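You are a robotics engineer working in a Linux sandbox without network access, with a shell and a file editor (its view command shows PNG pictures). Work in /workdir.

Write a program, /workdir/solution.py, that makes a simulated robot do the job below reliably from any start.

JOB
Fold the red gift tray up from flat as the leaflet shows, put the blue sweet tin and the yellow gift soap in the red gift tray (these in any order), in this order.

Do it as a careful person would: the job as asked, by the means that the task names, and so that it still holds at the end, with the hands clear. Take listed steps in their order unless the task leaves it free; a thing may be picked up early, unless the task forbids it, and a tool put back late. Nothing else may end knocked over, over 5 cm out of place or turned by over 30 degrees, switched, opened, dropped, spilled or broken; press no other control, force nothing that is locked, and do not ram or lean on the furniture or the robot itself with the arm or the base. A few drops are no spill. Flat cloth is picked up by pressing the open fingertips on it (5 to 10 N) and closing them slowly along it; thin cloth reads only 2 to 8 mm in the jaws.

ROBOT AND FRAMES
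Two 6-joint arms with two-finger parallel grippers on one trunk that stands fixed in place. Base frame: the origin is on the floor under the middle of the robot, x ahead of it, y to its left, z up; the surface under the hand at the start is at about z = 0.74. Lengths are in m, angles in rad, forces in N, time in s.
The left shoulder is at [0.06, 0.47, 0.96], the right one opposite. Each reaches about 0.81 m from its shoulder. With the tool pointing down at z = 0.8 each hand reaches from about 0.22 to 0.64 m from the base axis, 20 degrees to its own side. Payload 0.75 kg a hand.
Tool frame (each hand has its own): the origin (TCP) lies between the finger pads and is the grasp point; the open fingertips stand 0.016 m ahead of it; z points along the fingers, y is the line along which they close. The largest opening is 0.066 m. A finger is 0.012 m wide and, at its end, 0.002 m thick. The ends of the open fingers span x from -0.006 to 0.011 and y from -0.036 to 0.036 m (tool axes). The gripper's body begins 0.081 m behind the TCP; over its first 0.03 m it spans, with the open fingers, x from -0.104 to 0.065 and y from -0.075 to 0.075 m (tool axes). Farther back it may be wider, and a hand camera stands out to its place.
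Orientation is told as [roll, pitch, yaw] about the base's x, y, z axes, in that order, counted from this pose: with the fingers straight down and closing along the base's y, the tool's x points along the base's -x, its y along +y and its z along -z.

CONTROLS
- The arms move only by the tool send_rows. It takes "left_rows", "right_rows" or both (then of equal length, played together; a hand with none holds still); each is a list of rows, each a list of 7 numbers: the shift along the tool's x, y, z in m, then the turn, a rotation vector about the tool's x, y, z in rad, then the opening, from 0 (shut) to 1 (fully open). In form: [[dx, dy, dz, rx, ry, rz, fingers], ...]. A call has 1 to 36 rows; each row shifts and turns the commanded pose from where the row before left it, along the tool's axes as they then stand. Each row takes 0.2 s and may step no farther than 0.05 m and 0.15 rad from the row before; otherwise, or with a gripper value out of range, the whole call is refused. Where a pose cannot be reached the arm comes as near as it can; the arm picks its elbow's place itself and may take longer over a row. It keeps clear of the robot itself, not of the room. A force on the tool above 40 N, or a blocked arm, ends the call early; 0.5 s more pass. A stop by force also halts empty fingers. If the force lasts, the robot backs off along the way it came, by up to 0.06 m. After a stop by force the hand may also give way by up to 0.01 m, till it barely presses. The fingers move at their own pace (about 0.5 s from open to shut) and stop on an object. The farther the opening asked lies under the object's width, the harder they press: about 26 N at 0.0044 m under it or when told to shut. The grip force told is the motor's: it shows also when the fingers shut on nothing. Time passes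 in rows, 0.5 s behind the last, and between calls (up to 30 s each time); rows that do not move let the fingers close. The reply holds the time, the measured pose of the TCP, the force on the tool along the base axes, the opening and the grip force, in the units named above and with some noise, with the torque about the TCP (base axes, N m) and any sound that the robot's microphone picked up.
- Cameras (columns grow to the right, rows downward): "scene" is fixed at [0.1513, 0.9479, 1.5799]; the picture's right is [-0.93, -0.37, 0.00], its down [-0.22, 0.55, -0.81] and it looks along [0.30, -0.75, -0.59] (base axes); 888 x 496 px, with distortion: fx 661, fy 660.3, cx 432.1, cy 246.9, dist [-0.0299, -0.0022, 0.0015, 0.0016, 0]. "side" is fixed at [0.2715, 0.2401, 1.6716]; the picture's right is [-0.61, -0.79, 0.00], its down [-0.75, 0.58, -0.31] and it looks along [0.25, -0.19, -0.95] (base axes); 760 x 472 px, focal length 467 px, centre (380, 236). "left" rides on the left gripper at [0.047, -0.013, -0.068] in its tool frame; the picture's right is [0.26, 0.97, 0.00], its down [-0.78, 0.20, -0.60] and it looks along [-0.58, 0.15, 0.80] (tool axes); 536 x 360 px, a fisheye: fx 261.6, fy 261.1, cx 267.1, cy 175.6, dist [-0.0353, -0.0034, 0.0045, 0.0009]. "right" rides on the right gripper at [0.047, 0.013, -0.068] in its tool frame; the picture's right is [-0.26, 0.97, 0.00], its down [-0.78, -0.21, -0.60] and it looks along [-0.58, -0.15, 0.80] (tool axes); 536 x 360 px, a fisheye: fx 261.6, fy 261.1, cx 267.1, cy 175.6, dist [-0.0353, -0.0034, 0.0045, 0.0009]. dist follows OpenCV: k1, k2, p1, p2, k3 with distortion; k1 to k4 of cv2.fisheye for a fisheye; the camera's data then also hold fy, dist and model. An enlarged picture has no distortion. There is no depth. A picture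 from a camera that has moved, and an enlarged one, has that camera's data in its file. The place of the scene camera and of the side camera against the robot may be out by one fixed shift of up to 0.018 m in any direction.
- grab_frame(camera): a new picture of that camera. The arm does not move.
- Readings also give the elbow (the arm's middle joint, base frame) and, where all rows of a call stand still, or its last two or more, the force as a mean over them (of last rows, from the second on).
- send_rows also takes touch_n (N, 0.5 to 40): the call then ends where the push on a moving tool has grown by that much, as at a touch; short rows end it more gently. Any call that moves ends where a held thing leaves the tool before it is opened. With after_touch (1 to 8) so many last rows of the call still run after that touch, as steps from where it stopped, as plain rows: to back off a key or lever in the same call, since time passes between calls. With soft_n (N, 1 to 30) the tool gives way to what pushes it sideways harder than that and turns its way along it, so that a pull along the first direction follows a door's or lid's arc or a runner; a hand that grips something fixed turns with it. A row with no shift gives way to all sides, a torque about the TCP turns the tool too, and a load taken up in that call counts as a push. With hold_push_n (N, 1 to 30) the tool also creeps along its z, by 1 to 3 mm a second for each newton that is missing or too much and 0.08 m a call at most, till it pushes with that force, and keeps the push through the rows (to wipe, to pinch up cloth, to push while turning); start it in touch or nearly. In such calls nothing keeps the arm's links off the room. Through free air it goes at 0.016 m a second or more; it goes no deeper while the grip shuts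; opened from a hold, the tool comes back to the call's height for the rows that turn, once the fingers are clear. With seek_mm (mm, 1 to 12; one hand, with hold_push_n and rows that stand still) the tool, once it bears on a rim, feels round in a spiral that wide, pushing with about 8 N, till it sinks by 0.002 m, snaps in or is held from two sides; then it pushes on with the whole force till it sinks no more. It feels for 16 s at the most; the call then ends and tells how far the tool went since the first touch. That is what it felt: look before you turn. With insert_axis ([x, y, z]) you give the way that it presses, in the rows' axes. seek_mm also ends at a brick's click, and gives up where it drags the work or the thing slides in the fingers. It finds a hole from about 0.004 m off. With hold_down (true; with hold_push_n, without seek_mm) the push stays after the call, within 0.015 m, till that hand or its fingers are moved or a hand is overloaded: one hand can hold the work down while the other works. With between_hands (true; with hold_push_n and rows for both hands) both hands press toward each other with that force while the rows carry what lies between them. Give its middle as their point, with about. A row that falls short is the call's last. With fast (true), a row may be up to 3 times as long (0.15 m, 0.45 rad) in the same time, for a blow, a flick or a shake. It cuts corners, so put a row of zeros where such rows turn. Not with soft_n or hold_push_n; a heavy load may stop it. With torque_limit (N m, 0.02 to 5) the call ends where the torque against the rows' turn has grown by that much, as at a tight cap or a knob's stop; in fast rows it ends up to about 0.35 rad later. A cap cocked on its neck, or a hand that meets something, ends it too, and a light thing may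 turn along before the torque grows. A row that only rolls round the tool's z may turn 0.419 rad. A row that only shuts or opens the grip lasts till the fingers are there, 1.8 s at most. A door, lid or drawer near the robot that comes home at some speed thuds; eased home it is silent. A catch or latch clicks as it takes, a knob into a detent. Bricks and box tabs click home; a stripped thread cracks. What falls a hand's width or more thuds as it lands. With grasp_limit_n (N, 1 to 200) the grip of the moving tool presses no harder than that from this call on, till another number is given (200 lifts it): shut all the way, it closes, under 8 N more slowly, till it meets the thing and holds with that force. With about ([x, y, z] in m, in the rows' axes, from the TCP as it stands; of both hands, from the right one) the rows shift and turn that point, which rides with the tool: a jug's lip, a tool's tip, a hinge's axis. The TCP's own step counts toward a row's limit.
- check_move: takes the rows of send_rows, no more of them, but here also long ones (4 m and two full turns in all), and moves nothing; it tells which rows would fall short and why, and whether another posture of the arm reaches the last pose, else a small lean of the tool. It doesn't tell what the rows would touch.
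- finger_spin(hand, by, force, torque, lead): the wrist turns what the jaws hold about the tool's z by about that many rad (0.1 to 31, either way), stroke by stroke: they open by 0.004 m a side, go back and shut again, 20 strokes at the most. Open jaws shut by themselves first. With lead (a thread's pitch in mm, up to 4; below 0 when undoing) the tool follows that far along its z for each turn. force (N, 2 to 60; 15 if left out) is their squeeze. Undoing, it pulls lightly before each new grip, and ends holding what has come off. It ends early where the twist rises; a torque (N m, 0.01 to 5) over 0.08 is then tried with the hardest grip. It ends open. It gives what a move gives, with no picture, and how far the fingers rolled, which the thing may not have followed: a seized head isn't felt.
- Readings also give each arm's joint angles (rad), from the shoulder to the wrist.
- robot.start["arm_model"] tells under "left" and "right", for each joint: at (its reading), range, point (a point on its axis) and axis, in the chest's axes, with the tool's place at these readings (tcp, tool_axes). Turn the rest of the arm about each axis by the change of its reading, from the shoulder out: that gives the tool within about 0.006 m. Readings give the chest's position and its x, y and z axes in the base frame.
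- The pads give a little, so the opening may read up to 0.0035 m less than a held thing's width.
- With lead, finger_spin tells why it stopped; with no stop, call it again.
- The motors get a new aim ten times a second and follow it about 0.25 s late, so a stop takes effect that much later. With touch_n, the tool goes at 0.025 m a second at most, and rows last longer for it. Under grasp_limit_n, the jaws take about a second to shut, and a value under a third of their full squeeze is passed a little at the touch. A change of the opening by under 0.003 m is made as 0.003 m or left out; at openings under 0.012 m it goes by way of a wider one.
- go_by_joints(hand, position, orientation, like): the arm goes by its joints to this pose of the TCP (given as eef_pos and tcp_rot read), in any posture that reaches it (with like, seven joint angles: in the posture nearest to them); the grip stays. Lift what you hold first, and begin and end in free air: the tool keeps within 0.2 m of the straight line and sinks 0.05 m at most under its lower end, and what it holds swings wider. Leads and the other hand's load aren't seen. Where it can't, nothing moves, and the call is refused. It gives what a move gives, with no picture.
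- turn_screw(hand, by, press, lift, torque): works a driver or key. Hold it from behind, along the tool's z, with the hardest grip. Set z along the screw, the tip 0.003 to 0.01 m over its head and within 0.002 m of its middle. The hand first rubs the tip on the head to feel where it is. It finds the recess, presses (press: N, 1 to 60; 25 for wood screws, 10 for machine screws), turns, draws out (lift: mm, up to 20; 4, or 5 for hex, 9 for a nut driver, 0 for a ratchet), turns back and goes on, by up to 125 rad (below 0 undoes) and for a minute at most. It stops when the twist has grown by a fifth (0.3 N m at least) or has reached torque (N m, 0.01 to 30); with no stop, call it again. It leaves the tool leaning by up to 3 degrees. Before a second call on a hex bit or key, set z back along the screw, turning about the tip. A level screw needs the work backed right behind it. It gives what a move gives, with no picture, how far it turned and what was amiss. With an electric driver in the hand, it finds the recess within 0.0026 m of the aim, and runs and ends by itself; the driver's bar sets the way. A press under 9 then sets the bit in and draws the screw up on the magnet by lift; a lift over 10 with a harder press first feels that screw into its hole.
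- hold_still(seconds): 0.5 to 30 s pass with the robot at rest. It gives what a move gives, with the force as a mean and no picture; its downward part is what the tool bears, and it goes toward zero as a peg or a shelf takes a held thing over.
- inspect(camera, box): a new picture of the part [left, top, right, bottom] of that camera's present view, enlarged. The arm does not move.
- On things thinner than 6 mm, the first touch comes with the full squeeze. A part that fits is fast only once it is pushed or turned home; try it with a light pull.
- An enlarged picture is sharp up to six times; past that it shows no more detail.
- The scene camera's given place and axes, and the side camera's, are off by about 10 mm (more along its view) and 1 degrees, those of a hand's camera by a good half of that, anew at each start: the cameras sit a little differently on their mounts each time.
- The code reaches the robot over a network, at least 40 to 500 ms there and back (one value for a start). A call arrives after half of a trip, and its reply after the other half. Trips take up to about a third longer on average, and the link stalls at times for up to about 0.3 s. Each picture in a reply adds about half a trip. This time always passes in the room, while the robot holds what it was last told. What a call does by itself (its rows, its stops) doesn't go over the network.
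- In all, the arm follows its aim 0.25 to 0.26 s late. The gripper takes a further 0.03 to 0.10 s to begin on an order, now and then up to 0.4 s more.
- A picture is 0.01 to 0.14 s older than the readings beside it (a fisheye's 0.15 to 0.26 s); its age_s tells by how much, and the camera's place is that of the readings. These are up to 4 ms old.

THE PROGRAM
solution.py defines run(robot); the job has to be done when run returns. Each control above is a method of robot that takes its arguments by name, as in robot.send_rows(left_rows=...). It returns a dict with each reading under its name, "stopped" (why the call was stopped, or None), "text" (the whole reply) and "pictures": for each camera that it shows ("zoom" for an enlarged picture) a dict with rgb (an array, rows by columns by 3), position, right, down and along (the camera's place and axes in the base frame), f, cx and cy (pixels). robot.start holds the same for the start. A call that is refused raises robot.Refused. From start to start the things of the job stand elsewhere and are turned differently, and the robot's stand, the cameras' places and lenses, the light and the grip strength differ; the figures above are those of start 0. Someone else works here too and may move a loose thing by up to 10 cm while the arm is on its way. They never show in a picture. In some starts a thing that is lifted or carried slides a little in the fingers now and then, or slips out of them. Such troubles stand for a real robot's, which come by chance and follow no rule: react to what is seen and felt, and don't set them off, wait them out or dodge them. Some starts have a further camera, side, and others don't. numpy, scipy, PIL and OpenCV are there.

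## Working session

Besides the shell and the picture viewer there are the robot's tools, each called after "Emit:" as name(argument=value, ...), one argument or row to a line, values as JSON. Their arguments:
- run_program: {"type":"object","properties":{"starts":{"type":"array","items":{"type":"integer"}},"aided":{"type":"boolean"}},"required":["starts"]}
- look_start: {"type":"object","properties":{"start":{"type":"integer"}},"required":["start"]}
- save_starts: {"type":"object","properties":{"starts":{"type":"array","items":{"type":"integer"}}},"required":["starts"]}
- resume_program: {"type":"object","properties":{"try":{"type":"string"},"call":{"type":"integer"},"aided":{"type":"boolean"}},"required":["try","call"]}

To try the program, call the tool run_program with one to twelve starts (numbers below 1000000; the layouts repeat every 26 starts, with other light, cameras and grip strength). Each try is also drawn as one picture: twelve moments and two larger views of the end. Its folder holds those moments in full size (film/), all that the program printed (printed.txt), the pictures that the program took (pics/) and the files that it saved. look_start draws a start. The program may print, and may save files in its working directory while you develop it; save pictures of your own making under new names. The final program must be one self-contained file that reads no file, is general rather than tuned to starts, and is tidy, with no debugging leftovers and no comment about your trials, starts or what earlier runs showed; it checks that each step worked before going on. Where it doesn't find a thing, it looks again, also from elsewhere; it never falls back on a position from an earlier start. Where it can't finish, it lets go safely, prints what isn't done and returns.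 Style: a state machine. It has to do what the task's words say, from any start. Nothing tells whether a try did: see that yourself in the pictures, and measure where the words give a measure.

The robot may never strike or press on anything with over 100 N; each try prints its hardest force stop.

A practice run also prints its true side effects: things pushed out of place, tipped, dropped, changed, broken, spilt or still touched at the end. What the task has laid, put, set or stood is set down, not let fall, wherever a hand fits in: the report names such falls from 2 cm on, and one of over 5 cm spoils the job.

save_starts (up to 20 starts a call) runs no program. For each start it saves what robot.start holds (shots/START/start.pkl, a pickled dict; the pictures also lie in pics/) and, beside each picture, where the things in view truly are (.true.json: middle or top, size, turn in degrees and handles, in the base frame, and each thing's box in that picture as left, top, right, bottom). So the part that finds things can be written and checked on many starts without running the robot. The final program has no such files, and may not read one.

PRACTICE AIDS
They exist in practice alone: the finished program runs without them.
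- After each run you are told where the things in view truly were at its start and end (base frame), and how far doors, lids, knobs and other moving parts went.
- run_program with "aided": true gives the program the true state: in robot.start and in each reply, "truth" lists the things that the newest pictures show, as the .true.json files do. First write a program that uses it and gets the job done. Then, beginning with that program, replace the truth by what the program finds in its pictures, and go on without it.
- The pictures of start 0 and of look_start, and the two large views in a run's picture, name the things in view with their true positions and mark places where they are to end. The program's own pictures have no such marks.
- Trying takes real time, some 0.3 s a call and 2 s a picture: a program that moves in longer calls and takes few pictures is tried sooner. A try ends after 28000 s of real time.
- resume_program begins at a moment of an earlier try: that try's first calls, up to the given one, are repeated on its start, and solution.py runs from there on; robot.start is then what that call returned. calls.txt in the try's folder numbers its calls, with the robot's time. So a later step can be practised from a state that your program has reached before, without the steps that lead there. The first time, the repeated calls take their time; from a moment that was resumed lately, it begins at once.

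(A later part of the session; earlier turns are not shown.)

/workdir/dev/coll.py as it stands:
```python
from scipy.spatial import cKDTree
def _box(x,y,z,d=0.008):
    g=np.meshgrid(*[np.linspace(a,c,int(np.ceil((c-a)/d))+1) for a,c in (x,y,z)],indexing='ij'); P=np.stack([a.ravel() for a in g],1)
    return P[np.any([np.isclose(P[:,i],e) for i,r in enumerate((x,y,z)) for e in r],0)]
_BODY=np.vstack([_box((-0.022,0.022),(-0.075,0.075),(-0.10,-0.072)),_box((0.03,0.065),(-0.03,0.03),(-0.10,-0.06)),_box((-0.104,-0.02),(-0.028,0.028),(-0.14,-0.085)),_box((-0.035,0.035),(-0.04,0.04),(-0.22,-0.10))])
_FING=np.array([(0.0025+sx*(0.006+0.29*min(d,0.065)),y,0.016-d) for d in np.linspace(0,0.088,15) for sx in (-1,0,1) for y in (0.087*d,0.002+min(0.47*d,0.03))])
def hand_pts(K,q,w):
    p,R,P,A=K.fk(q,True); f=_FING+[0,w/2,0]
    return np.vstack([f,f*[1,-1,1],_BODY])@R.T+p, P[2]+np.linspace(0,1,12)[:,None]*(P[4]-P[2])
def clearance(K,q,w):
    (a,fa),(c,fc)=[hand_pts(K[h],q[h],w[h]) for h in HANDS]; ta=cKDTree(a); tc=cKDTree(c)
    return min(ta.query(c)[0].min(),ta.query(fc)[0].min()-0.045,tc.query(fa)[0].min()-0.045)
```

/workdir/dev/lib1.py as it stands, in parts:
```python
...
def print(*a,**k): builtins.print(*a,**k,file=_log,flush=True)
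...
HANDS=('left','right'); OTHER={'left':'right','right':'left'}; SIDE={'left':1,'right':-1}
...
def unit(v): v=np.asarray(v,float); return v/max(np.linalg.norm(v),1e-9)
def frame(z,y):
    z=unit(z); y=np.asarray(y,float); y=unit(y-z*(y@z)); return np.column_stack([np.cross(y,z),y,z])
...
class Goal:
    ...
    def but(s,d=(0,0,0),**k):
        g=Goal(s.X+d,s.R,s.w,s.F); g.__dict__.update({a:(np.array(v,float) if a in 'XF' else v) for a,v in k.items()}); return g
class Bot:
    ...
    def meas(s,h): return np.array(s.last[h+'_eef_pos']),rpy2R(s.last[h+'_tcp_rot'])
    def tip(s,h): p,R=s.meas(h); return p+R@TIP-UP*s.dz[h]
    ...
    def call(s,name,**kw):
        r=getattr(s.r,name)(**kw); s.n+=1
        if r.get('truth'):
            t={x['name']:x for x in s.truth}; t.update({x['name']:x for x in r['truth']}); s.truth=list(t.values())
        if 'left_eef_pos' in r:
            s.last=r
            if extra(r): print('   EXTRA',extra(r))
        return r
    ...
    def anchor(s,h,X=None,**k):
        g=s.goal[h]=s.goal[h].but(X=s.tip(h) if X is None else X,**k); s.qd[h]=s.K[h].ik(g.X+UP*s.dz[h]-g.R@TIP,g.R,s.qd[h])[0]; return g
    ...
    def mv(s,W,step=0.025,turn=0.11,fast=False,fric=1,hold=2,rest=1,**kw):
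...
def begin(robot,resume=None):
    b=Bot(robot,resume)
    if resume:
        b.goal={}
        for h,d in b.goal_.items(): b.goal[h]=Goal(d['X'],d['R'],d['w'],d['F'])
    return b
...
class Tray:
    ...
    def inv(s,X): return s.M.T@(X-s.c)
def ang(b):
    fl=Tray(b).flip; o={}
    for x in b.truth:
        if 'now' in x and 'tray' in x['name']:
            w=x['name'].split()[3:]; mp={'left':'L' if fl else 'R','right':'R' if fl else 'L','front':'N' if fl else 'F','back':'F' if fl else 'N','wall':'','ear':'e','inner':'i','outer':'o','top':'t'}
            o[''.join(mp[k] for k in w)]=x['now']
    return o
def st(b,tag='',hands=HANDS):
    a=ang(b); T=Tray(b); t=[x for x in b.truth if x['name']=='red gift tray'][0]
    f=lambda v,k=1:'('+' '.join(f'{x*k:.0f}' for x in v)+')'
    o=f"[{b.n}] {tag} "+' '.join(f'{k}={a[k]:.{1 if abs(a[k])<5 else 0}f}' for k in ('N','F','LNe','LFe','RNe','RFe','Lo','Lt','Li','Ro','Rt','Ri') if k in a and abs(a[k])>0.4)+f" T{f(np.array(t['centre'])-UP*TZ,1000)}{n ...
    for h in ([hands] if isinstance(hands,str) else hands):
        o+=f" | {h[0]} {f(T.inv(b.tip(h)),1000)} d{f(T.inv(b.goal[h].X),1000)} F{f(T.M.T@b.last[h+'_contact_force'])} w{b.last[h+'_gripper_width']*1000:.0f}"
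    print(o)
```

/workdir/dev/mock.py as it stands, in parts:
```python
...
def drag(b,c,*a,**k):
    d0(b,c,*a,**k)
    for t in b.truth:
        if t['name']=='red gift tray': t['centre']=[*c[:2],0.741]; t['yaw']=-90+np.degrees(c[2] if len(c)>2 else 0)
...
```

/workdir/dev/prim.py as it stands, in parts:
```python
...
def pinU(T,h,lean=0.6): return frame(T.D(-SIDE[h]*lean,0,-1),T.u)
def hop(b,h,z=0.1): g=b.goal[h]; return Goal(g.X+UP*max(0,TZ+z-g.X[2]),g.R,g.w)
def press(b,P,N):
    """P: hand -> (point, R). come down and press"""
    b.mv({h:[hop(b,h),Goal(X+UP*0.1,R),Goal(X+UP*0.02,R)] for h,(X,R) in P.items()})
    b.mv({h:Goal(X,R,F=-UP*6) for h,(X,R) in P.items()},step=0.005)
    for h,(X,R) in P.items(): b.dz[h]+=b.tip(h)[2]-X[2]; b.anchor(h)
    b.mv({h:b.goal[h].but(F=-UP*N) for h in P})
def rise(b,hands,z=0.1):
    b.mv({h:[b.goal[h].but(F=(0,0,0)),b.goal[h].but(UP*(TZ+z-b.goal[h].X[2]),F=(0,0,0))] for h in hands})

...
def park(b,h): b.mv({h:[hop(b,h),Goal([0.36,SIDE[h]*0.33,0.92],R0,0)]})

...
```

Emit:
run_program(
  starts=[4],
  aided=true,
)

```text
start 4: the program crashed; ended at 169 s after 67 calls; force stops 0; side effects: none; picture: runs/031_start4/film.png
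truly, at the start (base frame, m): red gift tray middle [0.444, -0.026, 0.741], turned -85.0 degrees; blue sweet tin middle [0.352, 0.346, 0.76], turned 5.0 degrees; red gift tray inside top [0.448, -0.025, 0.742], turned -85.0 degrees; yellow gift soap middle [0.5, -0.3, 0.756], turned 172.0 degrees; red gift tray left inner wall middle [0.427, 0.162, 0.741], turned to 0.0 degrees (shut 90.0, open 0.0); red gift tray left wall top middle [0.429, 0.134, 0.741], turned to 0.0 degrees (shut 90.0, open 0.0); red gift tray left outer wall middle [0.432, 0.106, 0.741], turned to 0.0 degrees (shut 90.0, open 0.0); red gift tray left front ear middle [0.336, 0.1, 0.741], turned to 0.0 degrees (shut 90.0, open 0.0); red gift tray left back ear middle [0.527, 0.118, 0.741], turned to 0.0 degrees (shut 90.0, open 0.0); red gift tray right front ear middle [0.361, -0.169, 0.741], turned to 0.0 degrees (shut 90.0, open 0.0); red gift tray front wall middle [0.347, -0.034, 0.741], turned to 0.0 degrees (shut 90.0, open 0.0); red gift tray right outer wall middle [0.456, -0.157, 0.741], turned to 0.0 degrees (shut 90.0, open 0.0); red gift tray right wall top middle [0.459, -0.185, 0.741], turned to 0.0 degrees (shut 90.0, open 0.0); red gift tray right inner wall middle [0.462, -0.213, 0.741], turned to 0.0 degrees (shut 90.0, open 0.0); red gift tray back wall middle [0.541, -0.017, 0.741], turned to 0.0 degrees (shut 90.0, open 0.0); red gift tray right back ear middle [0.552, -0.151, 0.741], turned to 0.0 degrees (shut 90.0, open 0.0)
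truly, at the end (base frame, m): red gift tray middle [0.393, 0.02, 0.741], turned -92.0 degrees; blue sweet tin middle [0.352, 0.346, 0.76], turned 5.0 degrees; red gift tray inside top [0.397, 0.019, 0.742], turned -92.0 degrees; yellow gift soap middle [0.5, -0.3, 0.756], turned 172.0 degrees; red gift tray left back ear middle [0.492, 0.152, 0.741], turned to 0.1 degrees (shut 90.0, open 0.0); red gift tray back wall middle [0.49, 0.017, 0.741], turned to 0.1 degrees (shut 90.0, open 0.0); red gift tray left outer wall middle [0.397, 0.151, 0.741], turned to 0.1 degrees (shut 90.0, open 0.0); red gift tray left wall top middle [0.398, 0.18, 0.741], turned to 0.0 degrees (shut 90.0, open 0.0); red gift tray left inner wall middle [0.398, 0.208, 0.741], turned to -0.0 degrees (shut 90.0, open 0.0); red gift tray left front ear middle [0.301, 0.157, 0.741], turned to 0.1 degrees (shut 90.0, open 0.0); red gift tray right back ear middle [0.484, -0.118, 0.741], turned to 0.1 degrees (shut 90.0, open 0.0); red gift tray front wall middle [0.296, 0.022, 0.741], turned to 0.1 degrees (shut 90.0, open 0.0); red gift tray right outer wall middle [0.389, -0.112, 0.741], turned to 0.2 degrees (shut 90.0, open 0.0); red gift tray right inner wall middle [0.387, -0.169, 0.741], turned to -0.0 degrees (shut 90.0, open 0.0); red gift tray right wall top middle [0.388, -0.141, 0.741], turned to 0.0 degrees (shut 90.0, open 0.0); leaflet middle [0.749, -0.031, 0.873], turned -78.0 degrees
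truly, parts that move: red gift tray left inner wall turns from 90 (shut) to 0 (open) degrees: 0 at the start, 0 to 0 on the way, -0 at the end; red gift tray left wall top turns from 90 (shut) to 0 (open) degrees: 0 at the start, 0 to 0 on the way, 0 at the end; red gift tray left outer wall turns from 90 (shut) to 0 (open) degrees: 0 at the start, 0 to 0.1 on the way, 0.1 at the end; red gift tray left front ear turns from 90 (shut) to 0 (open) degrees: 0 at the start, 0 to 0.1 on the way, 0.1 at the end; red gift tray left back ear turns from 90 (shut) to 0 (open) degrees: 0 at the start, 0 to 0.1 on the way, 0.1 at the end; red gift tray right front ear turns from 90 (shut) to 0 (open) degrees: 0 at the start, 0 to 0.2 on the way, 0.2 at the end; red gift tray front wall turns from 90 (shut) to 0 (open) degrees: 0 at the start, 0 to 0.1 on the way, 0.1 at the end; red gift tray right outer wall turns from 90 (shut) to 0 (open) degrees: 0 at the start, 0 to 0.3 on the way, 0.2 at the end
Traceback (most recent call last):
  File "solution.py", line 254, in run
    if spinch(b,h,T.P(0.08,0.123,0),T.v,T.v,['F'],*v)>16: break
       ~~~~~~^^^^^^^^^^^^^^^^^^^^^^^^^^^^^^^^^^^^^^^^
  File "solution.py", line 228, in spinch
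    b.mv({h:[Goal(A,Rl(0.14),OPEN,-UP*4,out),Goal(E-o*0.002,Rl(0.14),OPEN,-UP*4-o*3,out)]},step=0.004)
    ~~~~^^^^^^^^^^^^^^^^^^^^^^^^^^^^^^^^^^^^^^^^^^^^^^^^^^^^^^^^^^^^^^^^^^^^^^^^^^^^^^^^^^^^^^^^^^^^^^
  File "solution.py", line 98, in mv
    if e>1e-3: raise RuntimeError(f'IK FAIL {h} {X} {q} {e}')
               ^^^^^^^^^^^^^^^^^^^^^^^^^^^^^^^^^^^^^^^^^^^^^^
RuntimeError: IK FAIL left [0.4982 0.0959 0.7651] [ 0.6787  1.2217  0.4305  0.0834  1.596  -0.9302] 0.00394586185446842
```

```bash
cd /workdir; cat $(ls -d runs/* | tail -1)/log.txt
```

```text
[7] dragged  T(415 17 1)3/0
[18] ['N'] 15 3 0.08 0 0.10:0/w64/s3/z-0,7 0.05:0/w64/s4/z0,4 0.00:0/w64/s7/z0,1 -0.05:0/w60/s18/z1,-0 -0.10:0/w48/s20/z4,1 -0.15:0/w50/s23/z7,1
[19] off  T(453 19 1)-6/0
[24] dragged  T(413 19 1)-2/0
[35] ['N'] 22 4 0.12 0 0.10:0/w64/s2/z-0,6 0.05:0/w61/s6/z-0,3 0.00:0/w56/s12/z-0,-0 -0.05:0/w49/s35/z1,0 -0.10:0/w49/s44/z3,0 -0.15:0/w49/s52/z6,1
[36] off  T(478 24 1)-8/0
[41] dragged  T(414 20 1)-2/0
[52] ['N'] 10 2 0.08 0 0.10:0/w48/s11/z-0,5 0.05:0/w48/s13/z0,3 0.00:0/w48/s16/z0,1 -0.05:0/w48/s20/z2,1 -0.10:0/w51/s23/z5,1 -0.15:0/w51/s26/z8,1
[53] off  T(455 13 1)-14/0
[58] dragged  T(417 18 1)-6/0
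[64] dragged  T(393 20 1)-2/0
```

```bash
cd /workdir; cat dev/mont.py dev/ortho.py; python dev/mont.py 2 700 shots/4/pics/000_scene.png shots/4/pics/000_side.png shots/9/pics/000_scene.png shots/9/pics/000_side.png; ls shots/*/pics/000_side.png | wc -l
```

```text
import sys
from PIL import Image
def mont(files,cols=2,out='/workdir/pics/a.png',w=None):
    ims=[Image.open(f).convert('RGB') for f in files]
    if w: ims=[m.resize((w,int(m.size[1]*w/m.size[0])),Image.LANCZOS) for m in ims]
    W=max(m.size[0] for m in ims); H=max(m.size[1] for m in ims); r=(len(ims)+cols-1)//cols
    M=Image.new('RGB',(W*cols,H*r))
    for i,m in enumerate(ims): M.paste(m,(W*(i%cols),H*(i//cols)))
    M.save(out)
if __name__=='__main__': mont(sys.argv[3:],int(sys.argv[1]),w=int(sys.argv[2]) or None)
import pickle,sys,json,numpy as np,cv2
from lib0 import proj
from PIL import Image
def ortho(P,x0=0.1,x1=0.85,y0=-0.55,y1=0.6,res=0.0035,z=0.74):
    xs=np.arange(x1,x0,-res); ys=np.arange(y1,y0,-res); X,Y=np.meshgrid(xs,ys,indexing='ij')
    uv=proj(P,np.stack([X.ravel(),Y.ravel(),np.full(X.size,z)],1)).reshape(*X.shape,2).astype('f')
    return cv2.remap(P['rgb'],uv[...,0],uv[...,1],cv2.INTER_LINEAR)
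if __name__=='__main__':
    ims=[]
    for s in range(26):
        S=pickle.load(open(f'../shots/{s}/start.pkl','rb')); im=ortho(S['pictures'][sys.argv[1]]).copy()
        for x in (0.2,0.3,0.4): 
            r=int((0.85-x)/0.0035); cv2.line(im,(0,r),(12,r),(0,255,0),1); cv2.line(im,(160,r),(180,r),(0,255,0),1)
        cv2.putText(im,str(s),(3,15),0,0.5,(255,255,0),2); ims.append(im)
    ims+= [ims[0]*0]*4
    Image.fromarray(np.vstack([np.hstack(ims[i:i+5]) for i in range(0,30,5)])).save('../pics/a.png')
26
```

View /workdir/pics/a.png

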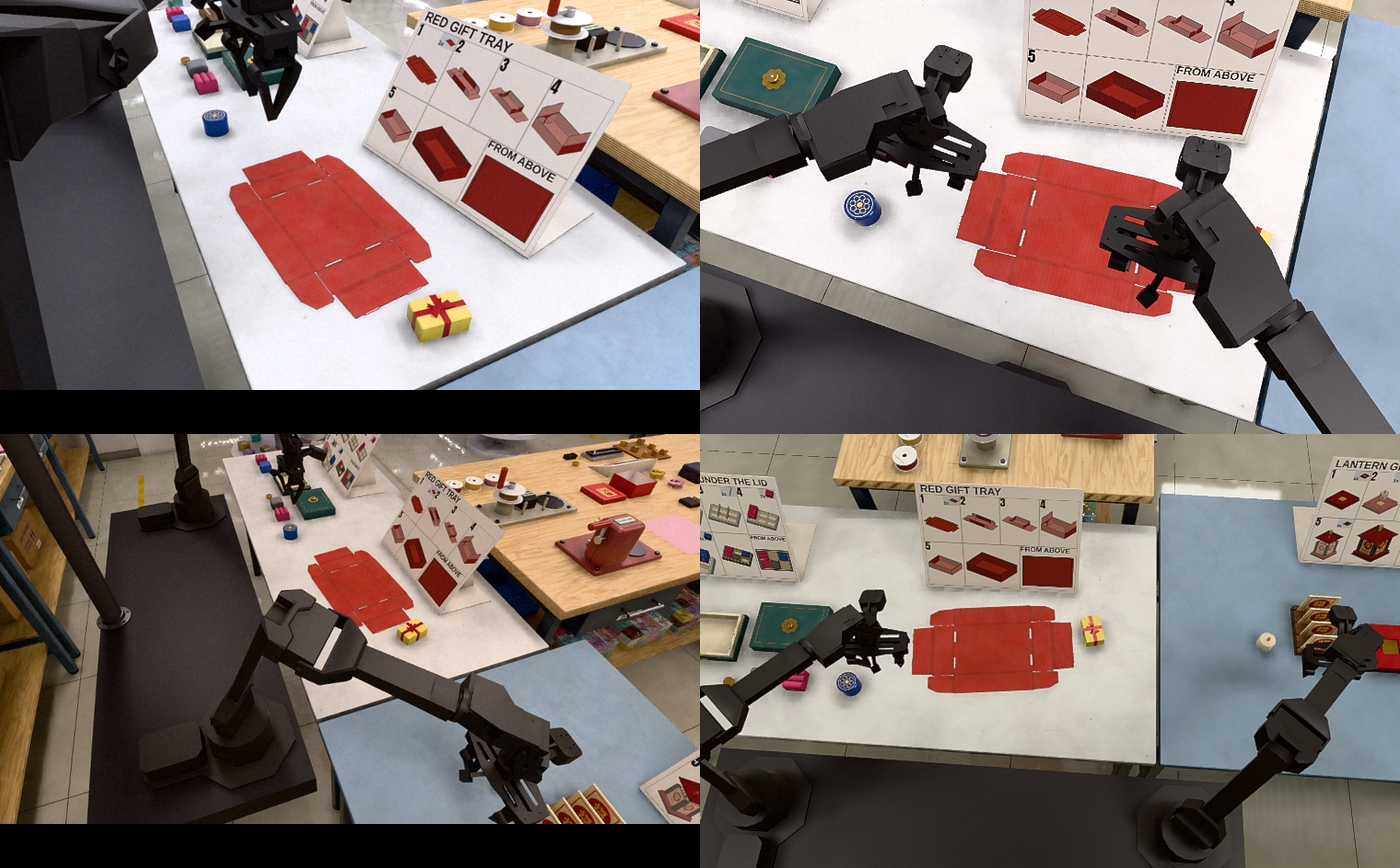

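```bash
cd /workdir/dev; cat > t4.py <<'E'
import pickle,numpy as np
from lib1 import *
import builtins; print=builtins.print
def ray(P,uv):
    return unit(np.array(P['along'])+np.array(P['right'])*(uv[0]-P['cx'])/P['f']+np.array(P['down'])*(uv[1]-P['cy'])/P.get('fy',P['f']))
def line(s,obs):
    S=pickle.load(open(f'../shots/{s}/start.pkl','rb')); A=[];B=[]
    for cam,uv in obs:
        P=S['pictures'][cam]; k=P['rgb'].shape[1]/700; d=ray(P,np.array(uv)*k); n=unit([d[2],-d[0]]); A.append(n); B.append(n@np.array(P['position'])[[0,2]])
    print(s,np.linalg.lstsq(np.array(A),np.array(B),rcond=None)[0],[ (c,S['pictures'][c]['position']) for c in ('scene','side')])
line(4,[('scene',(205,388)),('scene',(166,245)),('side',(0,283)),('side',(430,433))])
line(9,[('scene',(315,790-434)),('scene',(232,494-434)),('side',(100,754-434)),('side',(400,770-434))])
for s,pts in ((4,[('scene',(254,388)),('side',(100,268))]),(9,[('scene',(321,718-434)),('side',(455,764-434))])): line(s,pts)
S=pickle.load(open('../shots/4/start.pkl','rb')); print(S['arm_model']['left']['point'],S['chest position'])
E
python t4.py; python ortho.py scene
```

```text
4 [0.1617 2.9078] [('scene', array([ 0.1793, -0.6632,  1.3569])), ('side', array([ 0.1515, -0.0516,  1.712 ]))]
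9 [0.1812 0.8672] [('scene', array([ 0.1125, -0.9129,  1.5978])), ('side', array([-0.0982, -0.1879,  2.2109]))]
4 [0.1757 1.394 ] [('scene', array([ 0.1793, -0.6632,  1.3569])), ('side', array([ 0.1515, -0.0516,  1.712 ]))]
9 [0.285  0.4579] [('scene', array([ 0.1125, -0.9129,  1.5978])), ('side', array([-0.0982, -0.1879,  2.2109]))]
[[0.06, 0.47, -0.048], [0.06, 0.47, 0.0], [0.06, 0.47, 0.0], [0.1572, 0.3817, 0.2762], [0.3043, 0.2481, 0.2534], [0.3778, 0.1813, 0.242], [0.3768, 0.1821, 0.1373]] [-0.0, -0.0001, 0.96]
```

View /workdir/pics/a.png

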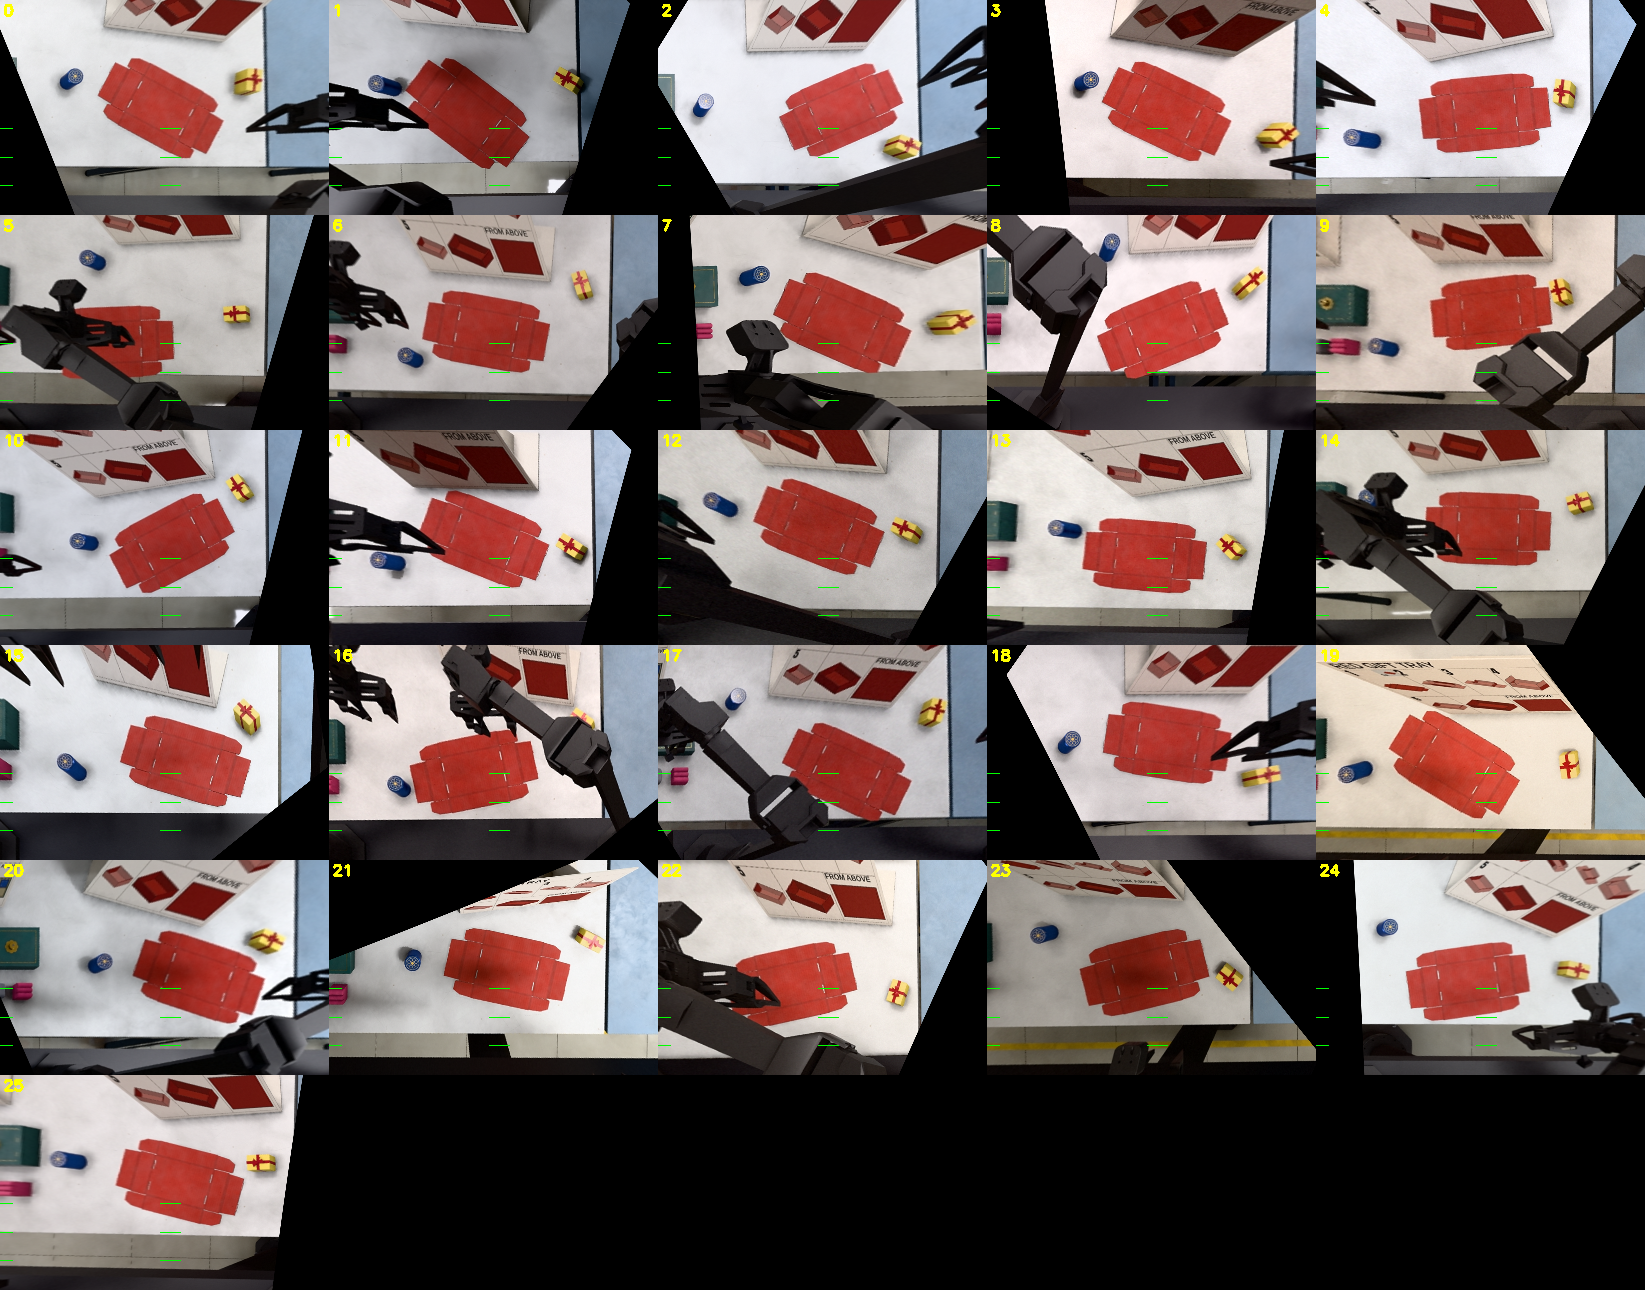

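```bash
cd /workdir/dev; cat > e13.py <<'E'
def clift(b,h,E,o,y,keys,grip=3,lean=0.15,N=4,H=0.026,inw=0.006):
    out=np.sign(y@o); R=frame(-o*np.sin(lean)-UP*np.cos(lean),y)
    fz=lambda k:b.tip(h)+k*out*b.meas(h)[1][:,1]*b.last[h+'_gripper_width']/2
    L=[]; c0=Tray(b).c; mx=0
    def show(t):
        a=sum(ang(b)[k] for k in keys)
        L.append(f'{t}:{a:.0f}/w{b.last[h+"_gripper_width"]*1000:.0f}/g{b.last[h+"_gripper_force"]:.0f}/s{(c0-Tray(b).c)@o*1000:.0f}/e{(fz(1)-E)@o*1000:.0f},{1000*(fz(1)[2]-TZ):.0f}'); return a
    A=E+o*0.008
    b.mv({h:[hop(b,h,0.07),Goal(A+UP*0.07,R,OPEN,finger=out),Goal(A+UP*0.02,R,OPEN,finger=out)]},grasp_limit_n=200)
    b.mv({h:Goal(A,R,OPEN,-UP*8,out)},step=0.005)
    b.dz[h]+=fz(1)[2]-A[2]; b.anchor(h); show('land')
    g=Goal(E,R,OPEN,-UP*N-o*2*grip,out); g.w=0; b.goal[h].w=0
    b.mv({h:g},step=0.003,grasp_limit_n=grip,hold=5,rest=0,fric=0); show('shut')
    for t in (0.2,0.4,0.7,1):
        b.mv({h:g.but(UP*H*t-o*inw*t*t,F=-o*2*grip)},step=0.002,hold=0,rest=0); mx=max(mx,show(t))
        if t>0.5 and mx<2: break
    print(f'[{b.n}]',keys,grip,lean,N,' '.join(L))
    g=b.anchor(h); b.mv({h:[g.but(w=OPEN,F=(0,0,0))]},grasp_limit_n=200);  b.mv({h:g.but(UP*0.06,w=OPEN,F=(0,0,0))}); st(b,'off',[])
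    return mx
def run(robot):
    b=begin(robot); h='left'; V=[(3,),(5,),(2,)]
    for k,s,c in (('N',-1,(0.41,0.02)),('F',1,(0.36,0.04))):
        drag(b,c); park(b,h); T=Tray(b); press(b,{'right':(T.P(0.0,-s*0.05,0.002),pinU(T,'right',0.65))},20)
        for v in V:
            T=Tray(b)
            if clift(b,h,T.P(0.035,s*0.123,0),s*T.v,T.v,[k],*v)>16: break
        rise(b,['right'])
    for h in HANDS:
        s=SIDE[h]; k=h[0].upper(); p=OTHER[h]; park(b,h); T=Tray(b); press(b,{p:(T.P(-s*0.06,0,0.002),pinU(T,p,0.55))},20)
        for v in V:
            T=Tray(b)
            if clift(b,h,T.P(s*0.2135,0,0),s*T.u,T.u,[k+'t',k+'i',k+'o'],*v)>16: break
        rise(b,[p])
E
cat lib1.py coll.py prim.py e13.py > ../solution.py; python mock.py 2>&1 | tail -3 | cut -c1-150; grep CLOSE /tmp/mock/log.txt
```

```text
[127] off  T(360 40 1)0/0
   EXTRA ['']

   CLOSE 1
   CLOSE 6
   CLOSE 11
   CLOSE 3
   CLOSE 8
   CLOSE 11
   CLOSE 11
   CLOSE 11
```

```bash
cd /workdir/dev; sed -i "s/if extra(r): print/if extra(r) and r['text']: print/" lib1.py; sed -i "s/T.P(0.0,-s\*0.05,0.002),pinU(T,'right',0.65)/T.P(-0.01,-s*0.055,0.002),pinU(T,'right',0.7)/; s/T.P(0.035,s/T.P(0.04,s/" e13.py; cat lib1.py coll.py prim.py e13.py > ../solution.py; python mock.py 2>&1 | tail -3 | cut -c1-150; grep CLOSE /tmp/mock/log.txt
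```

```text
[125] ['Rt', 'Ri', 'Ro'] 2 0.15 4 land:0/w66/g0/s0/e13,0 shut:0/w0/g0/s0/e-38,6 0.2:0/w0/g0/s0/e-43,24 0.4:0/w0/g0/s0/e-45,30 0.7:0/w0/g0/s0/e-48,38
[127] off  T(360 40 1)0/0

   CLOSE 5
   CLOSE 11
   CLOSE 2
   CLOSE 10
```

```bash
cd /workdir/dev; grep -A1 CLOSE /tmp/mock/log.txt | cut -c1-60; sed -i "s/T.P(-0.01,-s\*0.055,0.002)/T.P(-0.02,-s*0.055,0.002)/" e13.py; cat lib1.py coll.py prim.py e13.py > ../solution.py; python mock.py >/dev/null; grep CLOSE /tmp/mock/log.txt
```

```text
   CLOSE 5
[41] dragged  T(410 20 1)0/0
--
   CLOSE 11
[53] off  T(360 40 1)0/0
--
   CLOSE 2
   CLOSE 10
[61] off  T(360 40 1)0/0
   CLOSE 10
   CLOSE 13
   CLOSE 3
   CLOSE 15
```

Emit:
run_program(
  starts=[4],
  aided=true,
)

```text
start 4: the program ran to its end; ended at 243 s after 116 calls; force stops 2, the hardest at 40 N; side effects: none; picture: runs/032_start4/film.png
truly, at the start (base frame, m): red gift tray middle [0.444, -0.026, 0.741], turned -85.0 degrees; blue sweet tin middle [0.352, 0.346, 0.76], turned 5.0 degrees; red gift tray inside top [0.448, -0.025, 0.742], turned -85.0 degrees; yellow gift soap middle [0.5, -0.3, 0.756], turned 172.0 degrees; red gift tray left inner wall middle [0.427, 0.162, 0.741], turned to 0.0 degrees (shut 90.0, open 0.0); red gift tray left wall top middle [0.429, 0.134, 0.741], turned to 0.0 degrees (shut 90.0, open 0.0); red gift tray left outer wall middle [0.432, 0.106, 0.741], turned to 0.0 degrees (shut 90.0, open 0.0); red gift tray left front ear middle [0.336, 0.1, 0.741], turned to 0.0 degrees (shut 90.0, open 0.0); red gift tray left back ear middle [0.527, 0.118, 0.741], turned to 0.0 degrees (shut 90.0, open 0.0); red gift tray right front ear middle [0.361, -0.169, 0.741], turned to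 0.0 degrees (shut 90.0, open 0.0); red gift tray front wall middle [0.347, -0.034, 0.741], turned to 0.0 degrees (shut 90.0, open 0.0); red gift tray right outer wall middle [0.456, -0.157, 0.741], turned to 0.0 degrees (shut 90.0, open 0.0); red gift tray right wall top middle [0.459, -0.185, 0.741], turned to 0.0 degrees (shut 90.0, open 0.0); red gift tray right inner wall middle [0.462, -0.213, 0.741], turned to 0.0 degrees (shut 90.0, open 0.0); red gift tray back wall middle [0.541, -0.017, 0.741], turned to 0.0 degrees (shut 90.0, open 0.0); red gift tray right back ear middle [0.552, -0.151, 0.741], turned to 0.0 degrees (shut 90.0, open 0.0)
truly, at the end (base frame, m): red gift tray middle [0.348, 0.046, 0.741], turned -86.0 degrees; blue sweet tin middle [0.352, 0.346, 0.76], turned 5.0 degrees; red gift tray inside top [0.352, 0.046, 0.742], turned -86.0 degrees; yellow gift soap middle [0.5, -0.3, 0.756], turned 172.0 degrees; red gift tray right inner wall middle [0.36, -0.141, 0.744], turned to 7.5 degrees (shut 90.0, open 0.0); red gift tray right wall top middle [0.359, -0.114, 0.741], turned to -1.0 degrees (shut 90.0, open 0.0); red gift tray right outer wall middle [0.357, -0.085, 0.741], turned to 0.2 degrees (shut 90.0, open 0.0); red gift tray left outer wall middle [0.34, 0.178, 0.741], turned to 0.2 degrees (shut 90.0, open 0.0); red gift tray left wall top middle [0.338, 0.206, 0.741], turned to -1.1 degrees (shut 90.0, open 0.0); red gift tray right front ear middle [0.262, -0.095, 0.741], turned to 0.1 degrees (shut 90.0, open 0.0); red gift tray right back ear middle [0.452, -0.082, 0.741], turned to 0.2 degrees (shut 90.0, open 0.0); red gift tray front wall middle [0.251, 0.04, 0.741], turned to 0.5 degrees (shut 90.0, open 0.0); red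 gift tray left front ear middle [0.244, 0.175, 0.741], turned to -0.0 degrees (shut 90.0, open 0.0); red gift tray back wall middle [0.445, 0.052, 0.741], turned to 0.0 degrees (shut 90.0, open 0.0); red gift tray left back ear middle [0.435, 0.187, 0.741], turned to 0.0 degrees (shut 90.0, open 0.0); red gift tray left inner wall middle [0.336, 0.234, 0.743], turned to 5.2 degrees (shut 90.0, open 0.0)
truly, parts that move: red gift tray left inner wall turns from 90 (shut) to 0 (open) degrees: 0 at the start, 0 to 23.5 on the way, 5.2 at the end; red gift tray left wall top turns from 90 (shut) to 0 (open) degrees: 0 at the start, -1.1 to 12.3 on the way, -1.1 at the end; red gift tray left outer wall turns from 90 (shut) to 0 (open) degrees: 0 at the start, 0 to 0.2 on the way, 0.2 at the end; red gift tray left front ear turns from 90 (shut) to 0 (open) degrees: 0 at the start, 0 to 0.1 on the way, -0 at the end; red gift tray left back ear turns from 90 (shut) to 0 (open) degrees: 0 at the start, 0 to 0.1 on the way, 0 at the end; red gift tray right front ear turns from 90 (shut) to 0 (open) degrees: 0 at the start, 0 to 0.4 on the way, 0.1 at the end; red gift tray front wall turns from 90 (shut) to 0 (open) degrees: 0 at the start, 0 to 0.5 on the way, 0.5 at the end; red gift tray right outer wall turns from 90 (shut) to 0 (open) degrees: 0 at the start, -0.1 to 0.3 on the way, 0.2 at the end
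```

```bash
cd /workdir; cat $(ls -d runs/* | tail -1)/log.txt
```

```text
   EXTRA ['stopped in row 3 (right hand): the force on the tool passed its limit at 40 N (the readings are from after the stop); the commanded pose is now the measured one']
[8] dragged  T(415 15 1)3/0
[18] ['N'] 3 0.15 4 land:0/w66/g0/s0/e7,0 shut:0/w45/g0/s6/e-27,4 0.2:0/w27/g0/s6/e-36,7 0.4:0/w8/g0/s6/e-46,14 0.7:0/w1/g0/s6/e-53,23
[20] off  T(424 18 1)-1/0
[26] ['N'] 5 0.15 4 land:0/w66/g0/s0/e6,0 shut:0/w40/g0/s8/e-40,8 0.2:0/w22/g0/s8/e-48,10 0.4:0/w0/g18/s8/e-60,17 0.7:0/w0/g17/s8/e-61,25
[28] off  T(432 19 1)-6/0
[34] ['N'] 2 0.15 4 land:0/w66/g0/s0/e8,0 shut:0/w61/g4/s3/e-1,0 0.2:0/w45/g0/s4/e-20,7 0.4:0/w18/g0/s4/e-34,14 0.7:0/w0/g25/s4/e-47,23
[36] off N=0.5 T(436 19 1)-8/0
   CLOSE 7
[42] dragged N=0.5 T(366 37 1)-3/0
[53] ['F'] 3 0.15 4 land:0/w65/g0/s1/e8,0 shut:0/w56/g2/s1/e-3,0 0.2:4/w57/g3/s2/e-6,4 0.4:4/w57/g5/s3/e-7,5 0.7:0/w38/g0/s3/e-33,10 1:0/w14/g0/s3/e-47,20
   CLOSE 7
[55] off N=0.5 T(365 41 1)-2/0
   EXTRA ['stopped in row 3 (right hand): the force on the tool passed its limit at 40 N (the readings are from after the stop); the commanded pose is now the measured one']
[61] ['F'] 5 0.15 4 land:0/w65/g0/s0/e8,0 shut:0/w58/g6/s0/e-4,1 0.2:0/w58/g5/s5/e-10,1 0.4:0/w50/g0/s6/e-17,4 0.7:0/w0/g2/s6/e-60,15
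   CLOSE 3
   CLOSE 8
[63] off N=0.5 T(359 45 1)1/0
[69] ['F'] 2 0.15 4 land:0/w64/g0/s0/e7,0 shut:0/w59/g1/s0/e-0,0 0.2:0/w46/g0/s15/e-20,3 0.4:-0/w28/g0/s15/e-29,8 0.7:-0/w0/g23/s15/e-45,18
[71] off N=0.5 T(344 45 1)4/0
   CLOSE 13
   CLOSE 13
[82] ['Lt', 'Li', 'Lo'] 3 0.15 4 land:0/w66/g0/s0/e11,0 shut:0/w31/g0/s0/e-23,7 0.2:0/w10/g0/s0/e-35,14 0.4:0/w0/g22/s0/e-41,20 0.7:0/w0/g22/s0/e-43,29
[84] off N=0.5 T(344 45 1)4/0
[91] ['Lt', 'Li', 'Lo'] 5 0.15 4 land:0/w66/g0/s0/e10,0 shut:1/w57/g7/s2/e-4,2 0.2:4/w57/g8/s2/e-4,6 0.4:10/w57/g7/s2/e-5,11 0.7:22/w57/g6/s3/e-9,22 1:36/w56/g5/s3/e-15,32
[93] off N=0.5 Lt=-1.1 Li=5 T(346 42 1)3/0
[104] ['Rt', 'Ri', 'Ro'] 3 0.15 4 land:0/w66/g0/s0/e10,0 shut:0/w35/g0/s0/e-23,7 0.2:0/w17/g0/s0/e-32,13 0.4:0/w0/g8/s0/e-42,19 0.7:0/w0/g7/s0/e-46,27
[106] off N=0.5 Lt=-1.1 Li=5 T(347 42 1)3/0
[113] ['Rt', 'Ri', 'Ro'] 5 0.15 4 land:0/w66/g0/s0/e9,0 shut:1/w56/g6/s4/e-6,3 0.2:3/w56/g6/s5/e-6,4 0.4:9/w56/g7/s5/e-7,10 0.7:21/w56/g6/s5/e-10,20 1:39/w56/g4/s5/e-19,34
[115] off N=0.5 Lt=-1.1 Li=5 Rt=-1.0 Ri=8 T(348 47 1)4/0
```

```bash
cd /workdir/dev; cat > e13.py <<'E'
def clift(b,h,E,o,y,keys,grip=4,H=0.012,lean=0.15,N=10,inw=0.0,step=0.001):
    out=np.sign(y@o); R=frame(-o*np.sin(lean)-UP*np.cos(lean),y)
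    fz=lambda k:b.tip(h)+k*out*b.meas(h)[1][:,1]*b.last[h+'_gripper_width']/2
    L=[]; T0=Tray(b); mx=0; t_=np.cross(UP,o)
    def show(t):
        a=sum(ang(b)[k] for k in keys); T=Tray(b); d=T.P(*T0.inv(E))-E; f=fz(1)-E-d
        L.append(f'{t}:{a:.1f}/w{b.last[h+"_gripper_width"]*1000:.0f}/s{-d@o*1000:.0f}/e{f@o*1000:.0f},{f@t_*1000:.0f},{1000*f[2]:.1f}'); return a
    A=E+o*0.008
    b.mv({h:[hop(b,h,0.04),Goal(A+UP*0.04,R,OPEN,finger=out),Goal(A+UP*0.015,R,OPEN,finger=out)]},grasp_limit_n=200)
    b.mv({h:Goal(A,R,OPEN,-UP*N,out)},step=0.005)
    b.dz[h]+=fz(1)[2]-A[2]; b.anchor(h)
    b.mv({h:Goal(E,R,OPEN,-UP*N-o*(0.4*N+1),out)},step=0.002,rest=0); show('slid')
    g=b.anchor(h,w=0).but(F=-UP*N-o*2*grip)
    b.mv({h:g},grasp_limit_n=grip,hold=4,rest=0,fric=0); show('shut')
    g=b.anchor(h).but(F=-o*2*grip)
    b.mv({h:g},hold=0,rest=0,fric=0)
    for z in np.arange(0.004,H+1e-4,0.004):
        b.mv({h:g.but(UP*z)},step=step,hold=0,rest=0); a=show(f'{z*1000:.0f}'); mx=max(mx,a)
        if z>0.006 and a<1: break
    print(f'[{b.n}]',keys,grip,lean,N,' '.join(L))
    g=b.anchor(h); b.mv({h:[g.but(w=OPEN,F=(0,0,0)),g.but(UP*0.03,w=OPEN,F=(0,0,0))]},grasp_limit_n=200)
    return mx
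def run(robot):
    b=begin(robot); h='left'; V=[(4,0.012),(2.5,0.012),(4,0.028)]
    for k,s,c in (('N',-1,(0.41,0.02)),('F',1,(0.37,0.04))):
        drag(b,c); park(b,h); T=Tray(b); press(b,{'right':(T.P(-0.02,-s*0.055,0.002),pinU(T,'right',0.7))},17)
        for v in V:
            T=Tray(b); clift(b,h,T.P(0.04,s*0.123,0),s*T.v,T.v,[k],*v)
        st(b,'end','right'); rise(b,['right'])
E
cat lib1.py coll.py prim.py e13.py > ../solution.py; python mock.py 2>&1 | tail -2 | cut -c1-150
```

```text
   CLOSE 1
```

Emit:
run_program(
  starts=[4],
  aided=true,
)

```text
start 4: the program crashed; ended at 101 s after 47 calls; force stops 2, the hardest at 40 N; side effects: gift tray is still touched; picture: runs/033_start4/film.png
truly, at the start (base frame, m): red gift tray middle [0.444, -0.026, 0.741], turned -85.0 degrees; blue sweet tin middle [0.352, 0.346, 0.76], turned 5.0 degrees; red gift tray inside top [0.448, -0.025, 0.742], turned -85.0 degrees; yellow gift soap middle [0.5, -0.3, 0.756], turned 172.0 degrees; red gift tray left inner wall middle [0.427, 0.162, 0.741], turned to 0.0 degrees (shut 90.0, open 0.0); red gift tray left wall top middle [0.429, 0.134, 0.741], turned to 0.0 degrees (shut 90.0, open 0.0); red gift tray left outer wall middle [0.432, 0.106, 0.741], turned to 0.0 degrees (shut 90.0, open 0.0); red gift tray left front ear middle [0.336, 0.1, 0.741], turned to 0.0 degrees (shut 90.0, open 0.0); red gift tray left back ear middle [0.527, 0.118, 0.741], turned to 0.0 degrees (shut 90.0, open 0.0); red gift tray right front ear middle [0.361, -0.169, 0.741], turned to 0.0 degrees (shut 90.0, open 0.0); red gift tray front wall middle [0.347, -0.034, 0.741], turned to 0.0 degrees (shut 90.0, open 0.0); red gift tray right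 outer wall middle [0.456, -0.157, 0.741], turned to 0.0 degrees (shut 90.0, open 0.0); red gift tray right wall top middle [0.459, -0.185, 0.741], turned to 0.0 degrees (shut 90.0, open 0.0); red gift tray right inner wall middle [0.462, -0.213, 0.741], turned to 0.0 degrees (shut 90.0, open 0.0); red gift tray back wall middle [0.541, -0.017, 0.741], turned to 0.0 degrees (shut 90.0, open 0.0); red gift tray right back ear middle [0.552, -0.151, 0.741], turned to 0.0 degrees (shut 90.0, open 0.0)
truly, at the end (base frame, m): red gift tray middle [0.377, 0.038, 0.741], turned -94.0 degrees; blue sweet tin middle [0.352, 0.346, 0.76], turned 5.0 degrees; red gift tray inside top [0.381, 0.037, 0.742], turned -94.0 degrees; yellow gift soap middle [0.5, -0.3, 0.756], turned 172.0 degrees; red gift tray front wall middle [0.28, 0.044, 0.741], turned to 0.1 degrees (shut 90.0, open 0.0); red gift tray right front ear middle [0.272, -0.091, 0.741], turned to 0.0 degrees (shut 90.0, open 0.0); red gift tray right outer wall middle [0.368, -0.094, 0.741], turned to 0.1 degrees (shut 90.0, open 0.0); red gift tray right wall top middle [0.366, -0.122, 0.741], turned to -0.0 degrees (shut 90.0, open 0.0); red gift tray back wall middle [0.474, 0.031, 0.741], turned to 0.2 degrees (shut 90.0, open 0.0); red gift tray right inner wall middle [0.364, -0.15, 0.741], turned to -0.0 degrees (shut 90.0, open 0.0); red gift tray left front ear middle [0.291, 0.179, 0.741], turned to 0.2 degrees (shut 90.0, open 0.0); red gift tray left outer wall middle [0.386, 0.169, 0.741], turned to 0.1 degrees (shut 90.0, open 0.0); red gift tray right back ear middle [0.463, -0.104, 0.741], turned to 0.1 degrees (shut 90.0, open 0.0); red gift tray left wall top middle [0.388, 0.198, 0.741],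 turned to -0.0 degrees (shut 90.0, open 0.0); red gift tray left back ear middle [0.481, 0.166, 0.741], turned to 0.2 degrees (shut 90.0, open 0.0); red gift tray left inner wall middle [0.39, 0.226, 0.741], turned to -0.0 degrees (shut 90.0, open 0.0)
truly, parts that move: red gift tray left inner wall turns from 90 (shut) to 0 (open) degrees: 0 at the start, 0 to 0 on the way, -0 at the end; red gift tray left wall top turns from 90 (shut) to 0 (open) degrees: 0 at the start, 0 to 0 on the way, -0 at the end; red gift tray left outer wall turns from 90 (shut) to 0 (open) degrees: 0 at the start, 0 to 0.6 on the way, 0.1 at the end; red gift tray left front ear turns from 90 (shut) to 0 (open) degrees: 0 at the start, 0 to 0.5 on the way, 0.2 at the end; red gift tray left back ear turns from 90 (shut) to 0 (open) degrees: 0 at the start, 0 to 0.3 on the way, 0.2 at the end; red gift tray right front ear turns from 90 (shut) to 0 (open) degrees: 0 at the start, 0 to 0.1 on the way, 0 at the end; red gift tray front wall turns from 90 (shut) to 0 (open) degrees: 0 at the start, 0 to 0.5 on the way, 0.1 at the end; red gift tray right outer wall turns from 90 (shut) to 0 (open) degrees: 0 at the start, 0 to 0.1 on the way, 0.1 at the end
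Traceback (most recent call last):
  File "solution.py", line 248, in run
    T=Tray(b); clift(b,h,T.P(0.04,s*0.123,0),s*T.v,T.v,[k],*v)
               ~~~~~^^^^^^^^^^^^^^^^^^^^^^^^^^^^^^^^^^^^^^^^^^
  File "solution.py", line 229, in clift
    b.mv({h:[hop(b,h,0.04),Goal(A+UP*0.04,R,OPEN,finger=out),Goal(A+UP*0.015,R,OPEN,finger=out)]},grasp_limit_n=200)
    ~~~~^^^^^^^^^^^^^^^^^^^^^^^^^^^^^^^^^^^^^^^^^^^^^^^^^^^^^^^^^^^^^^^^^^^^^^^^^^^^^^^^^^^^^^^^^^^^^^^^^^^^^^^^^^^^
  File "solution.py", line 98, in mv
    if e>1e-3: raise RuntimeError(f'IK FAIL {h} {X} {q} {e}')
               ^^^^^^^^^^^^^^^^^^^^^^^^^^^^^^^^^^^^^^^^^^^^^^
RuntimeError: IK FAIL left [0.4779 0.071  0.7927] [ 0.7313  1.2217  0.2702  0.0925  1.7275 -0.901 ] 0.026952146021298876
```

```bash
cd /workdir; cat $(ls -d runs/* | tail -1)/log.txt
```

```text
   EXTRA ['stopped in row 3 (left hand): the force on the tool passed its limit at 40 N (the readings are from after the stop); the commanded pose is now the measured one']
[7] dragged LNe=0.5 Lo=0.6 T(415 17 1)3/0
[18] ['N'] 4 0.15 10 slid:0.0/w66/s7/e4,2,-0.2 shut:0.2/w64/s9/e5,4,-0.4 4:0.0/w64/s20/e5,3,0.5 8:0.0/w39/s20/e-18,-0,9.8
[26] ['N'] 2.5 0.15 10 slid:0.0/w66/s6/e4,4,-0.0 shut:0.0/w64/s7/e3,4,0.0 4:0.3/w64/s8/e3,1,0.9 8:0.5/w64/s9/e4,1,1.5
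[34] ['N'] 4 0.15 10 slid:0.2/w66/s0/e5,-5,0.2 shut:0.0/w56/s9/e3,-0,0.1 4:0.0/w56/s15/e3,-0,1.0 8:0.0/w33/s15/e-17,-4,10.4
[35] end  T(447 22 1)-14/0 | r (-25 41 2) d(-17 29 2) F(2 7 18) w0
   CLOSE 6
   EXTRA ['stopped in row 4 (left hand): the force on the tool passed its limit at 40 N (the readings are from after the stop); the commanded pose is now the measured one']
[43] dragged  T(376 37 1)-4/0
```

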